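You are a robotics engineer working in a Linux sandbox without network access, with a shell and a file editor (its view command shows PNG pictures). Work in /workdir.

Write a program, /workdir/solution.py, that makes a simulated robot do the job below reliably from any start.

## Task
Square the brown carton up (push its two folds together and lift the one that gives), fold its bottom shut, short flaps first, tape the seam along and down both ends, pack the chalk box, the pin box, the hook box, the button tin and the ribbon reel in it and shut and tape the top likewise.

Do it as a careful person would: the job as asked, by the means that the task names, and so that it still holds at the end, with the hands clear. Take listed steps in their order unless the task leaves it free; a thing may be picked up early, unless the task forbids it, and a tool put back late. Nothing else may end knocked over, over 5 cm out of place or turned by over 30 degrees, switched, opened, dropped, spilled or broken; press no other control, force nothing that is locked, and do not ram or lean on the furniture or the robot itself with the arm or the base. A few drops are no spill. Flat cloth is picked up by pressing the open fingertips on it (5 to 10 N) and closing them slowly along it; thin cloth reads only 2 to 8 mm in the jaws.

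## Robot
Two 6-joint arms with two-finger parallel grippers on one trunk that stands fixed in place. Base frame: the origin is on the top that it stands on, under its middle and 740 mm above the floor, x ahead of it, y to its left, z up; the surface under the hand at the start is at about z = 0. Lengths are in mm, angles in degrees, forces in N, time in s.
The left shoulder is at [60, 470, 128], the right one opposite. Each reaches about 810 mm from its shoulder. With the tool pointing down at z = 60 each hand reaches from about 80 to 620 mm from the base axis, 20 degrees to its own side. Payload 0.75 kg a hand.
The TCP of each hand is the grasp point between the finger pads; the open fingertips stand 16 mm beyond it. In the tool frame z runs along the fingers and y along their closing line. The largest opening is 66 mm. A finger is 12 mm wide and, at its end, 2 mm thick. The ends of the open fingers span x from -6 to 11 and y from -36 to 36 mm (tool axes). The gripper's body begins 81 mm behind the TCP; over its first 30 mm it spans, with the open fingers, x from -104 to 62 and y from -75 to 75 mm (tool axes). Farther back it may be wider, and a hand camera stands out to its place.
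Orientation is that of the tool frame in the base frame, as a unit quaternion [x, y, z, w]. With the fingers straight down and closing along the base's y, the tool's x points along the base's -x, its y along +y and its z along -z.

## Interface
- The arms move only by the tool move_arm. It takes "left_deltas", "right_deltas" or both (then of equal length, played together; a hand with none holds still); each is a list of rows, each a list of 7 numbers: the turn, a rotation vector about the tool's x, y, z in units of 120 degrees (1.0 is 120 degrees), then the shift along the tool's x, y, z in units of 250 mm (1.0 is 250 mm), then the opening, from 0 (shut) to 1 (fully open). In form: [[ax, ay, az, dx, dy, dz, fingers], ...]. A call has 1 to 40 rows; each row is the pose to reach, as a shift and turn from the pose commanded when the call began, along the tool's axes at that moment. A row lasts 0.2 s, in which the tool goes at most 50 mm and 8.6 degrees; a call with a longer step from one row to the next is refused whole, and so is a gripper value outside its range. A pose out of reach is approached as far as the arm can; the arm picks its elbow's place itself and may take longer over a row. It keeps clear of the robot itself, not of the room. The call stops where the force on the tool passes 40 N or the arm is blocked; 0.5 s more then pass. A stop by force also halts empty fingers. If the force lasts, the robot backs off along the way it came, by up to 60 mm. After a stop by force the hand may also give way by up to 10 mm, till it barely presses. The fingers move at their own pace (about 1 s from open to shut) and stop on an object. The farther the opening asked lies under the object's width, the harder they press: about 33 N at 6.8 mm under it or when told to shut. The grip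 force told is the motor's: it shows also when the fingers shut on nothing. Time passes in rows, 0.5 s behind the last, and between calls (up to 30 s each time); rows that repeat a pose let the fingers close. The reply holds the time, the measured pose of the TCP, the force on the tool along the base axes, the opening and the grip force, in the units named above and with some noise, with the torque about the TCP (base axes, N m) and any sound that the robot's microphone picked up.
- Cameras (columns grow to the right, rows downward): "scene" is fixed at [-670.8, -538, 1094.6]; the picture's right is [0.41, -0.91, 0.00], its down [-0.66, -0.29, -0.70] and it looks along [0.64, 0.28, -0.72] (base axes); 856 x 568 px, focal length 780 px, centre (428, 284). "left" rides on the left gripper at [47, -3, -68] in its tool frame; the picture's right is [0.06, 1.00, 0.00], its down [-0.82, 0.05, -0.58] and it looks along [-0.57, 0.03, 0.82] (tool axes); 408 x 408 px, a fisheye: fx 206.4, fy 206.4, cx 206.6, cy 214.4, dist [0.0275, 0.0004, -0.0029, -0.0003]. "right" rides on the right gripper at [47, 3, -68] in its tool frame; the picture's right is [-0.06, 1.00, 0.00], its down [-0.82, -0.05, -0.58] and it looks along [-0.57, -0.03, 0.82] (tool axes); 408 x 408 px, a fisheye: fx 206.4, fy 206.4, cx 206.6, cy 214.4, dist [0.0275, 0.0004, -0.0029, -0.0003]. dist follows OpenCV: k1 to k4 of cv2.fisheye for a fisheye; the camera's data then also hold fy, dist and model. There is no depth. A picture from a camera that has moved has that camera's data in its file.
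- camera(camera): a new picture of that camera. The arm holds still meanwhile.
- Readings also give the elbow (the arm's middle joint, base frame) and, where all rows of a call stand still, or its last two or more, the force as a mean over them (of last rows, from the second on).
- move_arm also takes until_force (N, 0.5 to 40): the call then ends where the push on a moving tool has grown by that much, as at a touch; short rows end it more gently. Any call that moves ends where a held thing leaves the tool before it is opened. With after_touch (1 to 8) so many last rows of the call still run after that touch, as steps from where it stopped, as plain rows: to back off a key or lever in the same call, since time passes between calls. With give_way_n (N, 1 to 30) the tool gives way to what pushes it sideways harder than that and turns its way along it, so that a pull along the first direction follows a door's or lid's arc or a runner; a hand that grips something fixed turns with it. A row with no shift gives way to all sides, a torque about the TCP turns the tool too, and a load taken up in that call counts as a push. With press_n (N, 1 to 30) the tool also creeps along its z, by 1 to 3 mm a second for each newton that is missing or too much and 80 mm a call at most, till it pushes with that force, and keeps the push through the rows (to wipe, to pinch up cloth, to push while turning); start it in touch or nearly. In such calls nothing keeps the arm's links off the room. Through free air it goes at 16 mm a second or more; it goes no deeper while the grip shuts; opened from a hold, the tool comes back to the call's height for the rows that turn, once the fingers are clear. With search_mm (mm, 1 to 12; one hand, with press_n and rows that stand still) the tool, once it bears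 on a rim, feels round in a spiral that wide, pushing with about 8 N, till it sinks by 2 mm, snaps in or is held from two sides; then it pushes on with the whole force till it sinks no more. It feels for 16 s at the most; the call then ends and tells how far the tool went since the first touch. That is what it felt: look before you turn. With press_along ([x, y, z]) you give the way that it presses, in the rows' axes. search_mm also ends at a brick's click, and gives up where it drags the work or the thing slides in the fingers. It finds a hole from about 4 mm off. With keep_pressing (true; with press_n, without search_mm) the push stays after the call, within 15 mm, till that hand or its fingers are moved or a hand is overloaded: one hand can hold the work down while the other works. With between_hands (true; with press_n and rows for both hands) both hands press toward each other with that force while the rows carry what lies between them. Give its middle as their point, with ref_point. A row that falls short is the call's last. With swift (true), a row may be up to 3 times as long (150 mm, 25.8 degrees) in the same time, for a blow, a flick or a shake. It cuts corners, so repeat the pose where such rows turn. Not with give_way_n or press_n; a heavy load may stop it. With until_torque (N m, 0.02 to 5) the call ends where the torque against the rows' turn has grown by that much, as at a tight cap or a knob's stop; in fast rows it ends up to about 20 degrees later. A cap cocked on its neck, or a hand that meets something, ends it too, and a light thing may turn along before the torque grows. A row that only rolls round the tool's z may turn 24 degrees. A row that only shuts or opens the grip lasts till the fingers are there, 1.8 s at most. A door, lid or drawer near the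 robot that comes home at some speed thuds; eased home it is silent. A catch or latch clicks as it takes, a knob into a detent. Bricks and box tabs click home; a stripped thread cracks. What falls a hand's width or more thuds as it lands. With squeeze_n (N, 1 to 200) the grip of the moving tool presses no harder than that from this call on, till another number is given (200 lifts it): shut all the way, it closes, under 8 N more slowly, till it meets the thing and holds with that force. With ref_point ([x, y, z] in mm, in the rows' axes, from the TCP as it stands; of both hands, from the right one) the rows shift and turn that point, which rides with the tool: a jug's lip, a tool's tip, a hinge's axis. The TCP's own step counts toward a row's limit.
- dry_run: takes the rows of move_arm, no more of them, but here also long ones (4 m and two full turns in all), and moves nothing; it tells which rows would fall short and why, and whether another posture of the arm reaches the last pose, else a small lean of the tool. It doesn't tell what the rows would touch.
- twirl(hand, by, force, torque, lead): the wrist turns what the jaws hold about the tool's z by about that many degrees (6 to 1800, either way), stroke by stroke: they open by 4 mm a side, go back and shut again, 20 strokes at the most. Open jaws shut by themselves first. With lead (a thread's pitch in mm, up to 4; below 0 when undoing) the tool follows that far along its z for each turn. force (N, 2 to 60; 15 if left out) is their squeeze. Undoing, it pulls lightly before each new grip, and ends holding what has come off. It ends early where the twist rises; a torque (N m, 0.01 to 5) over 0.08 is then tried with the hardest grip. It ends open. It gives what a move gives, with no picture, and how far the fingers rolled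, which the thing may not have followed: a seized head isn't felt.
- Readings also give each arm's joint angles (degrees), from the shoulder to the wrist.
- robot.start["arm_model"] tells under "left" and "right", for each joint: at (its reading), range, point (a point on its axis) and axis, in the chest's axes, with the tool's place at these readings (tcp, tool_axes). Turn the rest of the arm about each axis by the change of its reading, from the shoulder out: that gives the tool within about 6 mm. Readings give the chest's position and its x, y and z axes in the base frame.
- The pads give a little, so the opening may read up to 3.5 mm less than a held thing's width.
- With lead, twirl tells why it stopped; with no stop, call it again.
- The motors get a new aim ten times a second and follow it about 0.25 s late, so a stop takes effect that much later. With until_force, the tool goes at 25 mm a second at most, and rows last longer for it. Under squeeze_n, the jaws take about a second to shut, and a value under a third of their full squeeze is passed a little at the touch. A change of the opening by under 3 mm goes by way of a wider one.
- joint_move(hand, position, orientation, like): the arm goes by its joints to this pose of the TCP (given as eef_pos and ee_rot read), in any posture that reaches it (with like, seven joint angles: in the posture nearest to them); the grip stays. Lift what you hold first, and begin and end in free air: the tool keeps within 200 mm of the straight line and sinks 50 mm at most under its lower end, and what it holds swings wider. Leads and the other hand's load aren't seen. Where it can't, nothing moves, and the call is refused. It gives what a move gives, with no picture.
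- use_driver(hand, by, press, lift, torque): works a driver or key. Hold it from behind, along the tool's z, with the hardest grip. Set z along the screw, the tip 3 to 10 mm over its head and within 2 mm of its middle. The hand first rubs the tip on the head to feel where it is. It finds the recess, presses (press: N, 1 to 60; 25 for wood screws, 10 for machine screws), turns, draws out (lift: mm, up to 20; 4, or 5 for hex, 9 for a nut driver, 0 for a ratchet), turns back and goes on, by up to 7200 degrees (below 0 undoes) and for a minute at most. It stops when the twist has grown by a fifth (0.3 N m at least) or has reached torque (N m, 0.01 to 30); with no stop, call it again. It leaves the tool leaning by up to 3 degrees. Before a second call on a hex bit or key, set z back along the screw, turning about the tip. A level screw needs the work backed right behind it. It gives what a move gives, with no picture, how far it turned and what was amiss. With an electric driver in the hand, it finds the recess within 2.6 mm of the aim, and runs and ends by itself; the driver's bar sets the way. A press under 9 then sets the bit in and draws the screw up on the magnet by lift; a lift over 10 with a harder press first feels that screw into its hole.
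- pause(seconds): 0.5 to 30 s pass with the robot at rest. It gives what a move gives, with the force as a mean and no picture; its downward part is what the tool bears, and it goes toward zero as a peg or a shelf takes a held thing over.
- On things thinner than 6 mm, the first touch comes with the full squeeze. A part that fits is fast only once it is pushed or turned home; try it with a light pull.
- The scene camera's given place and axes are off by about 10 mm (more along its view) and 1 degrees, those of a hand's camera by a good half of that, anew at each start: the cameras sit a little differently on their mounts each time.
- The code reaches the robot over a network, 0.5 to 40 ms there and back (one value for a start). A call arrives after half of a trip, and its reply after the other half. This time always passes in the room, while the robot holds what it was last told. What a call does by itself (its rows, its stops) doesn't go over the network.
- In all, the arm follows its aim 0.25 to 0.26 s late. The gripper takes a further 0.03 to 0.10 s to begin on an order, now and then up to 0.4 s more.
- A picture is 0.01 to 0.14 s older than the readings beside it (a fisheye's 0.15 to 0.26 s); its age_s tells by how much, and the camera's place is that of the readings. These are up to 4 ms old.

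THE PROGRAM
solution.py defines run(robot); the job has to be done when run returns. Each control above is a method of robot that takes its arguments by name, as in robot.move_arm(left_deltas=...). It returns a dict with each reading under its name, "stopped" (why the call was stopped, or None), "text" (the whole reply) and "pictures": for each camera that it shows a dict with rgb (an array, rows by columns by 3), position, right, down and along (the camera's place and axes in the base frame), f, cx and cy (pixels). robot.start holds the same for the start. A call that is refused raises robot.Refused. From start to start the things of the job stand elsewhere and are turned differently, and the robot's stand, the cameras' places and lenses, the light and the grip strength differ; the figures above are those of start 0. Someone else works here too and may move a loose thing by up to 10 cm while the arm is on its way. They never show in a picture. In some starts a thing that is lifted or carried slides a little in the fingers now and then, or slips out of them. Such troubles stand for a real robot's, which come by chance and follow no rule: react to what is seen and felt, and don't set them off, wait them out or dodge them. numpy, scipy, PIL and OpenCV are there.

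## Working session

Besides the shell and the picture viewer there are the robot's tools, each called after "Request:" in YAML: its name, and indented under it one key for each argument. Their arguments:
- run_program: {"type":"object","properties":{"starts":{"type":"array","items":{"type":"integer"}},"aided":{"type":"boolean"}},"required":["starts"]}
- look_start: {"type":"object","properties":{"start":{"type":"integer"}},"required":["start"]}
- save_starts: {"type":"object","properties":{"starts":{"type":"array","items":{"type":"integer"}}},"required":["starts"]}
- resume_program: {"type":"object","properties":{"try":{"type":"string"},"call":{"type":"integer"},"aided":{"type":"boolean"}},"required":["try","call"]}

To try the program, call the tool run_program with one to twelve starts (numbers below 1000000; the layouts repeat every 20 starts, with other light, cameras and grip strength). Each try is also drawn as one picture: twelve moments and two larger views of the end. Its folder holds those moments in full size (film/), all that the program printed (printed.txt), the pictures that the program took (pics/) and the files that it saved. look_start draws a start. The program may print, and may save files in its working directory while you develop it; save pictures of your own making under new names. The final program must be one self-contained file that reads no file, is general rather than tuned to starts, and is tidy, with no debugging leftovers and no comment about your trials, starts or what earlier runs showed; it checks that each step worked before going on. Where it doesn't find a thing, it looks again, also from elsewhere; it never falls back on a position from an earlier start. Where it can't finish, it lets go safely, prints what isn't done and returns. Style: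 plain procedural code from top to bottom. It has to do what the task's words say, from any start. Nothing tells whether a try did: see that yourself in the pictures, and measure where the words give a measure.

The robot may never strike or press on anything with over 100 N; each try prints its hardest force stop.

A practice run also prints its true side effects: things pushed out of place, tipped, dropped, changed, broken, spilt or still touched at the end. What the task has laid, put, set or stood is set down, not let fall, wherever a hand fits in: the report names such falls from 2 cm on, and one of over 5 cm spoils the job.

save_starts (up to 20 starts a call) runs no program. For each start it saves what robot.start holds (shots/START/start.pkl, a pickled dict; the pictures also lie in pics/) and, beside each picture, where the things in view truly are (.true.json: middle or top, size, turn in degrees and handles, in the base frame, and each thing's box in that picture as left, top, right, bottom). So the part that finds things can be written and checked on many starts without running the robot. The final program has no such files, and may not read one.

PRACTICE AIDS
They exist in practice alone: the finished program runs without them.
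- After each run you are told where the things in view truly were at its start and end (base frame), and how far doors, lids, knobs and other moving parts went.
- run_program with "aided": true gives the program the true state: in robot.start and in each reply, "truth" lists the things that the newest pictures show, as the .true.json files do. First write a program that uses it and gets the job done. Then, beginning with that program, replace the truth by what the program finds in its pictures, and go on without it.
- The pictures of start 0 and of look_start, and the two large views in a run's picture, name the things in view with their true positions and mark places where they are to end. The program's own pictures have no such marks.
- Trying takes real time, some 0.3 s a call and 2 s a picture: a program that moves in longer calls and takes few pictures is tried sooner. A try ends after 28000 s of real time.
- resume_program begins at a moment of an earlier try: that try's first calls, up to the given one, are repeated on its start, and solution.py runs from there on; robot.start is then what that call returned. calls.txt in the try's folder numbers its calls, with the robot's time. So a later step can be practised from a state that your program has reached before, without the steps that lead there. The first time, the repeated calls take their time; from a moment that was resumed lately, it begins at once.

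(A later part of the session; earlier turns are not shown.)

```bash
cd /workdir; ls dev; cat dev/lib0.py
```

```text
a.png
cam.py
e1.py
e10.py
e11.py
e12.py
e2.py
e3.py
e4.py
e5.py
e6.py
e7.py
e8.py
e9.py
lay.py
lib0.py
m0.png
m1.png
m2.png
m3.png
mont.py
sheet.py
import numpy as np, cv2, pickle, time
from scipy.spatial.transform import Rotation as Rot
np.set_printoptions(precision=1, suppress=True, linewidth=200)
def unit(v):
    v=np.asarray(v,float); return v/np.linalg.norm(v)
def frame(z,x):
    z=unit(z); x=np.asarray(x,float); x=unit(x-z*(x@z)); return np.column_stack([x,np.cross(z,x),z])
def rot(axis,deg): return Rot.from_rotvec(unit(axis)*np.radians(deg)).as_matrix()
DOWN=frame([0,0,-1],[-1,0,0])
class S: pass
def init(robot):
    S.robot=robot; S.last=robot.start; S.cmd={}; S.grip={}
    for h in ('left','right'):
        S.cmd[h]=meas(h); S.grip[h]=min(1,S.last[h+'_width']/66)
def meas(h):
    return np.array(S.last[h+'_eef_pos'],float), Rot.from_quat(S.last[h+'_ee_rot']).as_matrix()
def interp(a,b,n):
    rv=Rot.from_matrix(a[1].T@b[1]).as_rotvec()
    return [(a[0]+(b[0]-a[0])*k/n, a[1]@Rot.from_rotvec(rv*k/n).as_matrix()) for k in range(1,n+1)]
def steps(a,b,mm=30,deg=7):
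    return max(1,int(np.ceil(max(np.linalg.norm(b[0]-a[0])/mm, np.degrees(Rot.from_matrix(a[1].T@b[1]).magnitude())/deg))))
def play(paths,**kw):
    n=max(len(p) for p in paths.values())
    paths={h:p+[p[-1]]*(n-len(p)) for h,p in paths.items()}
    for i in range(0,n,40):
        args={}
        for h,p in paths.items():
            p0,R0=S.cmd[h]; rows=[]
            for q in p[i:i+40]:
                g=q[2] if len(q)>2 else S.grip[h]
                rows.append([float(v) for v in list(np.degrees(Rot.from_matrix(R0.T@q[1]).as_rotvec())/120)+list(R0.T@(q[0]-p0)/250)+[g]])
            args[h+'_deltas']=rows
        S.last=S.robot.move_arm(**args,**kw)
        for h,p in paths.items():
            q=p[i:i+40][-1]; S.cmd[h]=(q[0],q[1]); S.grip[h]=args[h+'_deltas'][-1][6]
        if S.last['stopped']:
            (0 if 'as much as was asked' in S.last['stopped'] else print('STOPPED',S.last['stopped'][:110]))
            for h in paths: S.cmd[h]=meas(h)
            return False
    return True
def go(h,p,R=None,g=None,mm=30,deg=7,hold=0,**kw):
    b=(np.array(p,float),S.cmd[h][1] if R is None else R)
    if g is not None: S.grip[h]=g
    path=interp(S.cmd[h],b,steps(S.cmd[h],b,mm,deg))+[b]*hold
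    return play({h:path},**kw)
def rep(h,tag=''):
    p,R=meas(h); c=S.cmd[h]
    print(tag,h,'t',S.last['time_s'],'cmd',c[0],'err',p-c[0],'rot',np.degrees(Rot.from_matrix(R@c[1].T).as_rotvec()),'F',S.last[h+'_contact_force'],'w',S.last[h+'_width'],'q',S.last[h+'_joint angles'])
L1=np.hypot(60,300); L2=300.; L3=199.7; A0=np.degrees(np.arctan2(60,300))
LO=np.array([-175,-104,2,-175,-105,-175.]); HI=np.array([175,70,178,175,126,175.])
def shoulder(h): return np.array([60,470 if h=='left' else -470,128.])
def ik(h,p,R,ref=None):
    s=-1 if h=='left' else 1
    w=np.array(p)-R[:,2]*L3-shoulder(h); d=np.linalg.norm(w)
    if d>L1+L2-0.5: return None
    az=np.degrees(np.arctan2(w[1],w[0])); pol=np.degrees(np.arctan2(np.hypot(w[0],w[1]),w[2]))
    a=np.degrees(np.arccos(np.clip((L1*L1+d*d-L2*L2)/(2*L1*d),-1,1))); b=np.degrees(np.arccos(np.clip((L2*L2+d*d-L1*L1)/(2*L2*d),-1,1)))
    q2=pol-a-A0; q4=pol+b-q2
    F=rot([0,0,1],az)@rot([0,1,0],q2+q4)
    M=F.T@R
    out=[]
    for sg in (1,-1):
        q6=sg*np.degrees(np.arccos(np.clip(M[2,2],-1,1)))
        q5=np.degrees(np.arctan2(sg*M[1,2],sg*M[0,2])); q7=np.degrees(np.arctan2(sg*M[2,1],-sg*M[2,0]))
        out.append(np.array([s*az,q2,q4,s*q5,q6,s*q7]))
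    if ref is None: return out[0]
    return min(out,key=lambda q:np.abs(q-ref).sum())
LOG=[]
def snap(c):
    r=S.robot.camera(camera=c)
    LOG.append(dict(cam=c,pic=r['pictures'][c],truth=r.get('truth'),read={k:v for k,v in S.last.items() if k not in('pictures','truth','text')}))
    S.truth={t['name']:t for t in r.get('truth',[])}
    return r['pictures'][c]
def both(a,b,mm=40,deg=8,hold=0,**kw):
    a=(np.array(a[0],float),a[1]); b=(np.array(b[0],float),b[1])
    n=max(steps(S.cmd['left'],a,mm,deg),steps(S.cmd['right'],b,mm,deg))
    return play({'left':interp(S.cmd['left'],a,n)+[a]*hold,'right':interp(S.cmd['right'],b,n)+[b]*hold},**kw)
def tr(): return {t['name']:t for t in S.last.get('truth',[])}
def st(tag=''):
    T=tr(); s=' '.join(f"{n[13:].replace(' flap','').replace('bottom','B').replace('top','T').replace(' ','')}={t['now']:.0f}" for n,t in T.items() if 'now' in t)
    c=T.get('brown carton inside',{}); c2=T.get('brown carton',{})
    print(tag,'|',s,'|',c.get('top'),c.get('yaw'),c2.get('centre'),c2.get('tilt'))
def fr(h):
    p,R=meas(h); return f"{h[0]} {p} e{p-S.cmd[h][0]} F{np.array(S.last[h+'_contact_force'])}"
Z=np.array([0,0,1.])
STD=('time_s','left_eef','left_ee_','left_con','left_ft','left_wid','left_grip','left_joint','left_elb','right_eef','right_ee_','right_con','right_ft','right_wid','right_grip','right_joint','right_elb','chest','left_mean','right_mean','stops so far','stopped in','left joints','right joints')
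def extra(r=None):
    r=r or S.last
    return ' // '.join(l for l in r['text'].split('\n') if not l.startswith(STD))
def dry(h,poses):
    p0,R0=S.cmd[h]
    rows=[[float(v) for v in list(np.degrees(Rot.from_matrix(R0.T@q[1]).as_rotvec())/120)+list(R0.T@(q[0]-p0)/250)+[S.grip[h]]] for q in poses]
    return S.robot.dry_run(**{h+'_deltas':rows})
def fk(h,q):
    s=-1 if h=='left' else 1
    A=rot([0,0,1],s*q[0])@rot([0,1,0],q[1]); F=A@rot([0,1,0],q[2]); R=F@rot([0,0,1],s*q[3])@rot([0,1,0],q[4])@rot([0,0,1],s*q[5])
    return shoulder(h)+A@[60,0,300]+F[:,2]*L2+R[:,2]*L3,R
def joints(h): q=S.last[h+'_joint angles']; return np.array(q[:2]+q[3:],float)
def jpath(h,p,R,mm=40,deg=7.5,start=None,q1=None):
    a=start or S.cmd[h]
    q0=ik(h,a[0],a[1],joints(h))
    if q0 is None: q0=joints(h)
    if q1 is None: q1=ik(h,p,R)
    assert q1 is not None and (q1>LO).all() and (q1<HI).all(),(h,p,q1)
    n=1
    while True:
        P=[a]+[fk(h,q0+(q1-q0)*k/n) for k in range(1,n+1)]
        if all(steps(x,y,mm,deg)==1 for x,y in zip(P,P[1:])): return P[1:]
        n+=1
def jgo(h,p,R,hold=0,**kw):
    P=jpath(h,np.array(p,float),R); return play({h:P+P[-1:]*hold},**kw)
def jboth(a,b,hold=0):
    P=jpath('left',np.array(a[0],float),a[1]); Q=jpath('right',np.array(b[0],float),b[1]); return play({'left':P+P[-1:]*hold,'right':Q+Q[-1:]*hold})
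_play=play
def play(paths,**kw):
    ok=_play(paths,**kw)
    e=extra()
    if e: print('  note:',e[:300])
    for h in paths:
        if h+' hand out of reach' in e: S.cmd[h]=meas(h)
    return ok
def cframe():
    t=tr()['brown carton inside']; a=np.radians(t['yaw']); u=np.array([np.cos(a),np.sin(a),0]); v=np.cross(Z,u)
    return np.array(t['top'])*[1,1,0]+v*40,u,v
def touch(h,d,dist=50,f=4):
    ok=go(h,S.cmd[h][0]+unit(d)*dist,mm=5,until_force=f); return meas(h)[0]
def tilted(d,deg,x): return frame(unit(d)*np.sin(np.radians(deg))-Z*np.cos(np.radians(deg)),x)
ML=[]
_play2=play
def play(paths,**kw):
    ok=_play2(paths,**kw)
    ML.append(dict(cmd=dict(S.cmd),ok=ok,moved=list(paths),read={k:v for k,v in S.last.items() if k not in('pictures','text')}))
    return ok
def done():
    pickle.dump(LOG,open('log.pkl','wb')); pickle.dump(ML,open('ml.pkl','wb'))
def save(c,n,k=2):
    im=snap(c)['rgb']; cv2.imwrite(n+'.png',cv2.resize(im[:,:,::-1],None,fx=k,fy=k,interpolation=cv2.INTER_CUBIC))
def ang(n='left wall'): return tr().get('brown carton '+n,{}).get('now')
MP={'brown carton':('centre',(0,0,-77)),'brown carton back wall':('centre',(0,0,77)),'brown carton left wall':('centre',(-112,0,0)),'brown carton right wall':('centre',(112,0,0)),'brown carton inside':('top',(0,-40,0))}
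for _e,_s in (('top',1),('bottom',-1)):
    for _n,_p in (('front',(0,45.5,-77)),('back',(0,45.5,77)),('left',(-112,41.5,0)),('right',(112,41.5,0))): MP[f'brown carton {_n} {_e} flap']=('pivot',(_p[0],_p[1]*_s,_p[2]))
def cpose():
    T=tr(); A=[];B=[]
    for n,(k,p) in MP.items():
        if n in T and k in T[n] and 'inside' not in n: A.append(p); B.append(T[n][k])
    A=np.array(A,float);B=np.array(B,float); R=Rot.align_vectors(B-B.mean(0),A-A.mean(0))[0].as_matrix()
    return B.mean(0)-R@A.mean(0),R
def cs(tag=''):
    T=tr(); s=' '.join(f"{n[13:].replace(' flap','').replace('bottom','B').replace('top','T').replace(' ','')}={t['now']:.0f}" for n,t in sorted(T.items()) if 'now' in t and n[13:] not in('back wall',))
    try: c,R=cpose(); print(tag,'c',c,'u',np.round(R[:,0],2).tolist(),'v',np.round(R[:,1],2).tolist(),s)
    except Exception as e: print(tag,s)
X=np.array([1.,0,0]); Y=np.array([0,1.,0])
```

```bash
cd /workdir; cat dev/e8.py; echo -------; cat dev/e10.py; echo -------; cat dev/e12.py; echo ------; cat dev/e11.py
```

```text
def run(robot):
    init(robot)
    c,u,v=cframe(); m=c+40*u
    R=rot(Z,60)@DOWN
    jgo('left',[250,250,250],DOWN)
    jgo('right',m+Z*60,R); p=touch('right',-Z,60)
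    go('right',p-Z*1,hold=2)
    go('right',[262,-150,p[2]-5],rot(Z,8)@R,mm=15,hold=2)
    go('right',S.cmd['right'][0]+Z*120); jgo("right",[250,-380,150],DOWN)
    c,u,v=cframe(); print(c,u)
    fl=c-110*u; frr=c+261*u; hinge=c+110*u
    RL=tilted(u,42,-v); RR=tilted(-u,15,-v)
    S.grip['left']=0; S.grip['right']=0
    pl=fl-u*9-RL[:,2]*16; pr=frr+u*14-RR[:,2]*16
    jboth((pl+Z*100,RL),(pr+Z*100,RR))
    both((pl+Z*20,RL),(pr+Z*20,RR),hold=2)
    pl[2]=touch('left',-Z)[2]-4
    pr[2]=touch('right',-Z)[2]+2
    both((pl,RL),(pr,RR),hold=2); print(fr('left'),fr('right'))
    pl=pl+u*12; pr=pr-u*12; pl0=pl.copy(); pr0=pr.copy()
    for k in range(12):
        both((pl,RL),(pr,RR),mm=5,hold=1)
        if S.last['right_contact_force'][1]<-20: break
        pl=pl+u*2-v*2.5; pr=pr-u*2+Z*0.5
    print(fr('left'),fr('right'))
    dl=pl-pl0; dr=pr-pr0; pr0=meas('right')[0]; dr=pr-pr0
    for th in (5,8,12,20,30,45,60,75,90,100):
        w=np.clip(1.3-th/30,0.2,1); a=np.radians(th)
        both((pl0+dl*w,RL),(pr0+dr*w+150*(u*(np.cos(a)-1)+Z*(np.sin(a)-0.035)),RR),mm=8,hold=1); print(th,fr('left'),fr('right'),ang(),tr()['brown carton inside']['top'])
    save('scene','s',1)
    go('right',S.cmd['right'][0]+u*70,mm=8); print(ang())
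    for k in range(3): S.last=robot.pause(seconds=3); print(ang())
    save('scene','s2',1)
    done()
-------
def run(robot):
    init(robot); S.grip['left']=0; S.grip['right']=0
    c,u,v=cframe(); hinge=c+110*u+Z*4
    pr,RR=S.cmd['right']; tip=pr+RR[:,2]*16
    print(tip-hinge)
    R2=tilted(-u,-5,-v)
    d=tip-hinge; r=np.hypot(d@u,d[2]); a0=np.degrees(np.arctan2(d[2],d@u))
    def P(a,r): a=np.radians(a); return hinge+r*(u*np.cos(a)+Z*np.sin(a))+v*(d@v)-R2[:,2]*16
    go('right',P(a0-1,r+3),R2,deg=4); print(ang(),fr('right'))
    go('right',P(a0+3,r-4),hold=1); print(ang(),fr('right'))
    go('left',S.cmd['left'][0]-u*10+Z*50,mm=15); go('left',S.cmd['left'][0]-u*150+Z*100); print(ang(),fr('right'),cframe()[0])
    for top in (130,150):
        for a in range(100,top+1,10):
            go('right',P(a-4,r-6),mm=10,hold=1); print(a,ang(),fr('right'),cframe()[0])
        S.last=robot.pause(seconds=3)
        play({'right':[(P(a,r-6),R2) for a in range(top-8,60,-4)]}); print('rel',ang())
        S.last=robot.pause(seconds=3); print(ang())
    done()
-------
def run(robot):
    init(robot); S.grip['left']=0; S.grip['right']=1
    jgo('left',[200,250,300],DOWN)
    go('right',S.cmd['right'][0]+[0,-60,60]); snap('scene'); S.last=robot.pause(seconds=0.5); cs()
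    c,C=cpose(); u,v,w=C.T
    t=np.radians(30)
    zc=np.array([0,np.cos(t),-np.sin(t)])
    for sg in (1,-1):
        Rt=frame(zc,[sg,0,0]); pt=np.array([40,-45.5,77])-zc*62
        C1=np.column_stack([-X,-Z,-Y]); 
        print(sg,ik('right',c+C@pt,C@Rt),ik('right',np.array([190,-100,125])+C1@pt,C1@Rt))
    Rt=frame(zc,[-1,0,0])
    def P(c,C): return c+C@pt,C@Rt
    p,R=P(c,C); p=p-w*12
    jgo('right',p-R[:,2]*50+[0,-120,40],R); go('right',p-R[:,2]*50); go('right',p,hold=1); print(fr('right'))
    go('right',p+w*12,g=0,mm=3,hold=4); print(fr('right'),S.last['right_width']); cs()
    rv=Rot.from_matrix(C1@C.T).as_rotvec()
    c1=np.array([210,-100,150])
    for k in range(1,7):
        a=min(1,k/4); b=max(0,(k-2)/4)
        Ck=rot(Z,-92*b)@rot(u,-90*a)@C
        low=120*abs(Ck[2,1])+79*abs(Ck[2,2])
        ck=c+(c1-c)*k/6; ck[2]=low+10+15*k/6
        go('right',*P(ck,Ck),mm=20,deg=6); print(k,fr('right')); cs()
    save('scene','s1',1)
    ck[2]=120; go('right',*P(ck,Ck),mm=10,hold=2); cs()
    go('right',S.cmd['right'][0],g=1,hold=5); cs()
    go('right',S.cmd['right'][0]-S.cmd['right'][1][:,2]*80); cs()
    save('scene','s2',1)
    done()
------
def gun():
    t=tr().get('red tape gun'); 
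    return t and (t['centre'],t['yaw'],t['tilt'],t.get('handles'))
def run(robot):
    init(robot)
    jgo('right',[230,-660,200],DOWN,hold=1); save('right','g0')
    t=S.truth['red tape gun']; H=np.array(t['handles'][0]); Rg=rot(Z,t['yaw']); X=Rg[:,0]; Y=Rg[:,1]
    roller=H+X*235
    R=tilted(-X,35,-X)
    jgo('right',roller+Z*120-R@[47,-3,-68]+Y*10,R,hold=2); save('right','g1',3)
    jgo('right',roller+Z*220-X*100-R@[47,-3,-68]+Y*10,R,hold=2); save('right','g2',3)
    R=tilted(-Y,20,Y)
    jgo('right',roller+Y*110+Z*75-X*10-R@[47,-3,-68],R,hold=2); save('right','g3',3)
    R=tilted(X,20,-X)
    jgo('right',H+X*20+Z*150,R); go('right',H+X*20,hold=2); save('right','g4'); print(fr('right'),gun())
    go('right',H+X*20,g=0,hold=8); print(fr('right'),gun(),S.last['right_width'],S.last['right_grip_force'])
    for dz in (20,50,100,200):
        go('right',H+X*20+Z*dz,mm=10,hold=4); print(dz,fr('right'),S.last['right_mean force'],S.last['right_ft_torque'],gun())
    save('right','g5')
    for k in range(2): S.last=robot.pause(seconds=5); print(gun())
    done()
```

Request:
resume_program:
  try: "runs/026_start11"
  call: 50
  aided: true

```text
start 11: the program ran to its end; ended at 119 s after 19 calls; force stops 0; side effects: none; picture: runs/028_start11/film.png
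truly, at the start (base frame, mm): brown carton middle [138.0, -253.0, 2.0], turned -92.0 degrees; chalk box middle [188.0, 60.0, 26.0], turned 87.0 degrees; brown carton inside top [99.0, -251.0, 79.0], turned -92.0 degrees; pin box middle [282.0, 242.0, 23.0], turned 95.0 degrees; hook box middle [284.0, 142.0, 25.0], turned 91.0 degrees; button tin middle [184.0, 246.0, 26.0], turned 91.0 degrees; ribbon reel middle [184.0, 154.0, 26.0], turned 81.0 degrees; carton leaflet middle [470.0, -345.0, 133.0], turned -90.0 degrees; trimmings board middle [234.0, 153.0, 6.0], turned 91.0 degrees; brown carton front top flap middle [222.0, -256.0, 2.0], turned to 0.0 degrees (shut 90.0, open 0.0); brown carton left top flap middle [220.0, -221.0, 8.0], turned to 0.0 degrees (shut 90.0, open 0.0); brown carton back top flap middle [216.0, -406.0, 11.0], turned to 0.0 degrees (shut 90.0, open 0.0); brown carton left wall middle [140.0, -217.0, 8.0], turned to 2.0 degrees (shut 90.0, open 0.0); brown carton back wall middle [132.0, -402.0, 11.0], turned to 178.0 degrees (shut 90.0, open 0.0); green t-shirt middle [633.0, 4.0, 29.0]; purple shorts middle [465.0, 284.0, 22.0]
truly, at the end (base frame, mm): brown carton middle [211.0, 17.0, 133.0], turned -166.0 degrees; chalk box middle [186.0, 98.0, 26.0], turned 92.0 degrees; brown carton inside top [230.0, -61.0, 166.0], turned -166.0 degrees; pin box middle [281.0, 265.0, 23.0], turned 95.0 degrees; hook box middle [291.0, 166.0, 25.0], turned 94.0 degrees; button tin middle [183.0, 268.0, 26.0], turned 92.0 degrees; ribbon reel middle [183.0, 176.0, 26.0], turned 82.0 degrees; brown carton back bottom flap middle [204.0, -148.0, 204.0], turned to -8.8 degrees (shut 90.0, open 0.0); brown carton right bottom flap middle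 [99.0, -92.0, 207.0], turned to 0.0 degrees (shut 90.0, open 0.0); brown carton back wall middle [201.0, -136.0, 121.0], turned to 108.1 degrees (shut 90.0, open 0.0); brown carton right wall middle [97.0, -86.0, 127.0], turned to 71.9 degrees (shut 90.0, open 0.0); brown carton front bottom flap middle [212.0, 10.0, 217.0], turned to 0.1 degrees (shut 90.0, open 0.0); brown carton left bottom flap middle [316.0, -40.0, 207.0], turned to 0.2 degrees (shut 90.0, open 0.0); brown carton back top flap middle [199.0, -129.0, 38.0], turned to 0.1 degrees (shut 90.0, open 0.0); brown carton right top flap middle [96.0, -80.0, 48.0], turned to 1.0 degrees (shut 90.0, open 0.0); brown carton left wall middle [314.0, -33.0, 127.0], turned to 71.9 degrees (shut 90.0, open 0.0)
truly, parts that move: brown carton front top flap turns from 90 (shut) to 0 (open) degrees: 0 at the start, 0 to 6.2 on the way, 1.5 at the end; brown carton left top flap turns from 90 (shut) to 0 (open) degrees: 0 at the start, 0 to 1.1 on the way, 1 at the end; brown carton back top flap turns from 90 (shut) to 0 (open) degrees: 0 at the start, -0.2 to 0.1 on the way, 0.1 at the end; brown carton left wall turns from 90 (shut) to 0 (open) degrees: 2 at the start, 2 to 135 on the way, 71.9 at the end; brown carton back wall turns from 90 (shut) to 0 (open) degrees: 178 at the start, 45 to 178 on the way, 108.1 at the end; brown carton right wall turns from 90 (shut) to 0 (open) degrees: 93.7 at the start, 67.8 to 135 on the way, 71.9 at the end; brown carton left bottom flap turns from 90 (shut) to 0 (open) degrees: 0 at the start, 0 to 0.2 on the way, 0.2 at the end; brown carton right bottom flap turns from 90 (shut) to 0 (open) degrees: 0 at the start, 0 to 0 on the way, 0 at the end
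.7  0.8  2.2]
r [ 153.4 -123.7  184.6] e[ 1.8 -2.1 -2.2] F[0.  1.8 0.5] 5.4
 c [256.4 -77.5  84.1] u [0.05, -1.0, 0.03] v [1.0, 0.05, -0.06] backB=-12 backT=-0 frontB=0 leftB=0 leftT=1 leftwall=91 rightB=0 rightwall=91
  note: right hand out of reach, approached as far as the arm can: row 5 (row 5: joint 6 at its end (1 is at the shoulder); short by 20.0 mm and 5.0 degrees)
1 r [ 185.9 -124.6  247.5] e[0. 0. 0.] F[ 0.6  0.7 -0.7]
 c [250.3 -79.2 117. ] u [0.05, -1.0, 0.01] v [0.91, 0.04, -0.4] backB=-12 backT=-0 frontB=0 leftB=0 leftT=1 leftwall=89 rightB=0 rightwall=89
  note: right hand out of reach, approached as far as the arm can: row 1 (row 1: joint 6 at its end (1 is at the shoulder); short by 16.0 mm and 5.0 degrees)
2 r [ 186. -125.  248.] e[0. 0. 0.] F[ 0.1  2.1 -0.8]
 c [249.5 -79.5 117.1] u [0.05, -1.0, 0.01] v [0.91, 0.04, -0.41] backB=-12 backT=-0 frontB=0 leftB=0 leftT=1 leftwall=89 rightB=0 rightwall=89
  note: right hand out of reach, approached as far as the arm can: row 1 (row 1: joint 6 at its end (1 is at the shoulder); short by 9.0 mm and 4.0 degrees)
3 r [ 186.5 -126.   248.4] e[0. 0. 0.] F[1.  0.1 0.9]
 c [249.3 -79.5 117. ] u [0.04, -1.0, -0.0] v [0.91, 0.03, -0.42] backB=-12 backT=-0 frontB=0 frontT=5 leftB=0 leftwall=88 rightB=0 rightwall=88
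  note: right hand out of reach, approached as far as the arm can: row 2 (row 2: joint 6 at its end (1 is at the shoulder); short by 9.0 mm and 6.0 degrees)
4 r [ 190.6 -131.2  249.6] e[0. 0. 0.] F[-0.8 -0.2  3.4]
 c [250.9 -82.  116. ] u [0.0, -1.0, -0.03] v [0.9, 0.01, -0.44] backB=-12 backT=-0 frontB=0 frontT=6 leftB=0 leftwall=86 rightB=0 rightwall=86
5 r [ 225.4 -209.4  240.6] e[ 4.   2.3 -1.1] F[ 2.2  1.6 -0.7]
 c [214.2 -77.2 148.8] u [-0.92, -0.4, 0.06] v [-0.16, 0.22, -0.96] backB=-12 backT=-0 frontB=0 frontT=2 leftB=0 leftwall=72 rightB=0 rightwall=72
6 r [ 171.7 -209.1  244.8] e[ 2.2 -1.1  0.6] F[2.  1.  0.1]
 c [211.  -80.7 156.7] u [-1.0, -0.01, 0.07] v [-0.07, 0.28, -0.96] backB=-12 backT=-0 frontB=0 frontT=2 leftB=0 leftwall=72 rightB=0 rightwall=72
 c [211.  -79.3 139. ] u [-1.0, -0.05, 0.05] v [-0.06, 0.3, -0.95] backB=-11 backT=-0 frontB=0 leftB=0 leftwall=72 rightB=0 rightT=1 rightwall=72
 c [206.9 -63.9 132.7] u [-1.0, -0.07, 0.03] v [-0.04, 0.17, -0.99] backB=-9 backT=0 frontB=0 leftB=0 leftwall=72 rightB=0 rightT=1 rightwall=72
 c [204.4 -60.8 127.1] u [-0.99, -0.14, 0.02] v [-0.03, 0.07, -1.0] backB=-9 backT=0 frontB=0 leftB=0 leftwall=72 rightB=0 rightT=1 rightwall=72
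```

View /workdir/runs/028_start11/film.png

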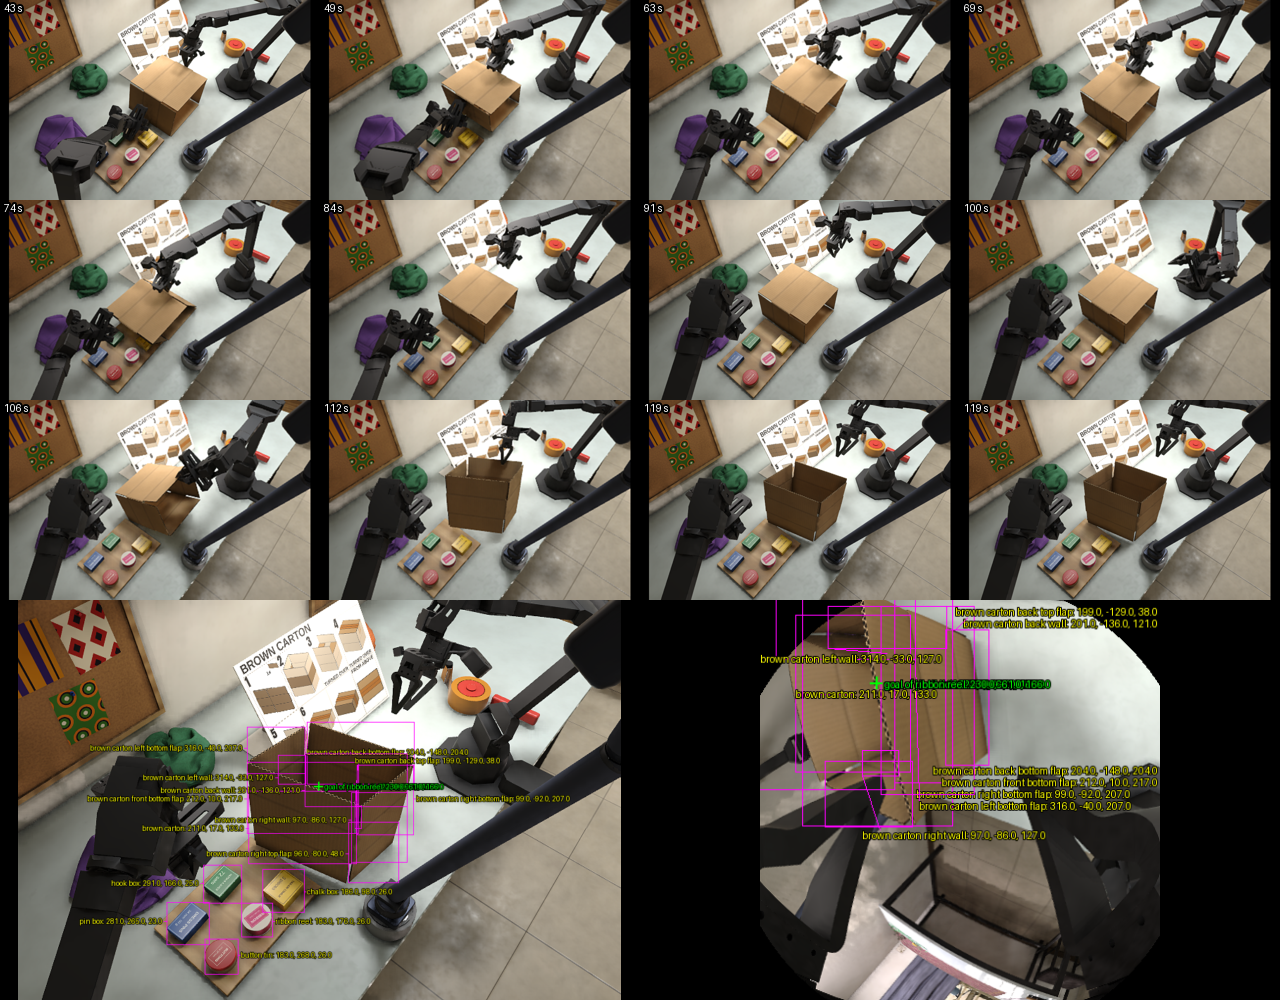

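```bash
cd /workdir; head -20 runs/028_start11/printed.txt; ls runs/028_start11 runs/028_start11/film
```

```text
 c [249.3 -78.8  78.6] u [0.03, -1.0, 0.0] v [1.0, 0.03, -0.0] backB=0 backT=-0 leftB=0 leftwall=90 rightB=0 rightwall=90
1 [103.3   4.8 111.9 -58.1  86.   28.7] [ 61.  -33.2 126.   16.   61.4  56.5]
-1 [ 103.3    4.8  111.9  -58.1   86.  -151.3] [  61.   -33.2  126.    16.    61.4 -123.5]
r [ 151.9 -123.6  177.7] e[ 0.4 -2.   2.9] F[-0.7  0.8  2.2]
r [ 153.4 -123.7  184.6] e[ 1.8 -2.1 -2.2] F[0.  1.8 0.5] 5.4
 c [256.4 -77.5  84.1] u [0.05, -1.0, 0.03] v [1.0, 0.05, -0.06] backB=-12 backT=-0 frontB=0 leftB=0 leftT=1 leftwall=91 rightB=0 rightwall=91
  note: right hand out of reach, approached as far as the arm can: row 5 (row 5: joint 6 at its end (1 is at the shoulder); short by 20.0 mm and 5.0 degrees)
1 r [ 185.9 -124.6  247.5] e[0. 0. 0.] F[ 0.6  0.7 -0.7]
 c [250.3 -79.2 117. ] u [0.05, -1.0, 0.01] v [0.91, 0.04, -0.4] backB=-12 backT=-0 frontB=0 leftB=0 leftT=1 leftwall=89 rightB=0 rightwall=89
  note: right hand out of reach, approached as far as the arm can: row 1 (row 1: joint 6 at its end (1 is at the shoulder); short by 16.0 mm and 5.0 degrees)
2 r [ 186. -125.  248.] e[0. 0. 0.] F[ 0.1  2.1 -0.8]
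 c [249.5 -79.5 117.1] u [0.05, -1.0, 0.01] v [0.91, 0.04, -0.41] backB=-12 backT=-0 frontB=0 leftB=0 leftT=1 leftwall=89 rightB=0 rightwall=89
  note: right hand out of reach, approached as far as the arm can: row 1 (row 1: joint 6 at its end (1 is at the shoulder); short by 9.0 mm and 4.0 degrees)
3 r [ 186.5 -126.   248.4] e[0. 0. 0.] F[1.  0.1 0.9]
 c [249.3 -79.5 117. ] u [0.04, -1.0, -0.0] v [0.91, 0.03, -0.42] backB=-12 backT=-0 frontB=0 frontT=5 leftB=0 leftwall=88 rightB=0 rightwall=88
  note: right hand out of reach, approached as far as the arm can: row 2 (row 2: joint 6 at its end (1 is at the shoulder); short by 9.0 mm and 6.0 degrees)
4 r [ 190.6 -131.2  249.6] e[0. 0. 0.] F[-0.8 -0.2  3.4]
 c [250.9 -82.  116. ] u [0.0, -1.0, -0.03] v [0.9, 0.01, -0.44] backB=-12 backT=-0 frontB=0 frontT=6 leftB=0 leftwall=86 rightB=0 rightwall=86
5 r [ 225.4 -209.4  240.6] e[ 4.   2.3 -1.1] F[ 2.2  1.6 -0.7]
 c [214.2 -77.2 148.8] u [-0.92, -0.4, 0.06] v [-0.16, 0.22, -0.96] backB=-12 backT=-0 frontB=0 frontT=2 leftB=0 leftwall=72 rightB=0 rightwall=72
runs/028_start11:
calls.txt
film
film.png
log.pkl
ml.pkl
pics
printed.txt
s1.png
s2.png
solution.py

runs/028_start11/film:
00_43s.png
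01_49s.png
02_63s.png
03_69s.png
04_74s.png
05_84s.png
06_91s.png
07_100s.png
08_106s.png
09_112s.png
10_119s.png
11_119s.png
```

```bash
cd /workdir
cat dev/lay.py; cat dev/cam.py; python3 - <<'E'
import json
for s in range(20):
    T={t['name']:t for t in json.load(open(f'shots/{s}/pics/000_scene.true.json'))} if False else None
E
ls shots/0 shots/0/pics
```

```text
import json,pickle,os,numpy as np,cv2
def truth(s):
    T={}
    for c in ['scene','right','left']:
        for t in json.load(open(f'/workdir/shots/{s}/pics/000_{c}.true.json'))['things']: T[t['name']]=t
    f=f'/workdir/runs/005_start{s}/log.pkl'
    if os.path.exists(f):
        for e in pickle.load(open(f,'rb')):
            for t in e['truth']: T[t['name']]=t
    return T
def R2(d): a=np.radians(d); return np.array([[np.cos(a),-np.sin(a)],[np.sin(a),np.cos(a)]])
def rect(c,sz,yaw): return np.array(c[:2])+(np.array([[1,1],[1,-1],[-1,-1],[-1,1]])*np.array(sz[:2])/2)@R2(yaw).T
if __name__=='__main__':
    W=np.full((4*330,5*400,3),255,np.uint8)
    for s in range(20):
        T=truth(s); ox,oy=(s%5)*400,(s//5)*330
        P=lambda p:(np.atleast_2d(p)[:,::-1]*-0.33+[ox+130,oy+240]).astype(np.int32)
        poly=lambda p,c:cv2.polylines(W,[P(p)],True,c,1,cv2.LINE_AA)
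        for g in range(-700,400,100): poly(np.array([[-100,g],[600,g]]),(225,225,225))
        for g in range(-100,700,100): poly(np.array([[g,-700],[g,300]]),(225,225,225))
        for n,t in T.items():
            if 'size' in t and 'centre' in t and n!='brown carton': poly(rect(t['centre'],t['size'],t['yaw']),(0,0,200) if 'gun' in n else (0,0,0))
        if 'trimmings board' not in T:
            b=T['button tin']; c=np.array(b['centre'][:2])+R2(b['yaw'])@[-92,-48]; poly(rect(c,[300,200],b['yaw']),(0,0,0))
        t=T['brown carton inside']; c=np.array(t['top'][:2])+R2(t['yaw'])@[75,40]
        poly(rect(c,[370,240],t['yaw']),(0,100,200))
        for p,r in (([0,0],45),([60,-470],70)): cv2.circle(W,tuple(P(np.array(p))[0]),int(r*.33),(200,0,0))
        cv2.putText(W,str(s),(ox+10,oy+30),0,0.8,(0,0,0))
    cv2.imwrite('dev/a.png',W)
    T=truth(4); print(T['trimmings board'],T['brown carton'],T['red tape gun'])
    for n,t in truth(1).items():
        if 'brown' in n: print({k:v for k,v in t.items() if k not in('moves','shut_open','box')})
import numpy as np, cv2
def axes(p): return np.array([p['right'],p['down'],p['along']],float)
def project(p,P):
    q=(np.asarray(P,float)-p['position'])@axes(p).T
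    if 'dist' not in p or p.get('dist') is None:
        return np.stack([p['cx']+p['f']*q[...,0]/q[...,2],p['cy']+p['f']*q[...,1]/q[...,2]],-1)
    r=np.hypot(q[...,0],q[...,1])+1e-9; t=np.arctan2(r,q[...,2]); k=p['dist']
    d=t*(1+k[0]*t**2+k[1]*t**4+k[2]*t**6+k[3]*t**8)
    return np.stack([p['cx']+p['f']*d*q[...,0]/r,p['cy']+p['fy']*d*q[...,1]/r],-1)
def topview(p,z,o,X,Y,xr,yr,s=2):
    a=np.arange(xr[0],xr[1],1/s); b=np.arange(yr[1],yr[0],-1/s)
    P=np.array([o[0],o[1],z])+a[None,:,None]*X+b[:,None,None]*Y
    uv=project(p,P).astype(np.float32)
    return cv2.remap(p['rgb'][:,:,::-1].copy(),uv[...,0],uv[...,1],cv2.INTER_CUBIC)
shots/0:
pics
start.pkl

shots/0/pics:
000_left.json
000_left.png
000_left.true.json
000_right.json
000_right.png
000_right.true.json
000_scene.json
000_scene.png
000_scene.true.json
```

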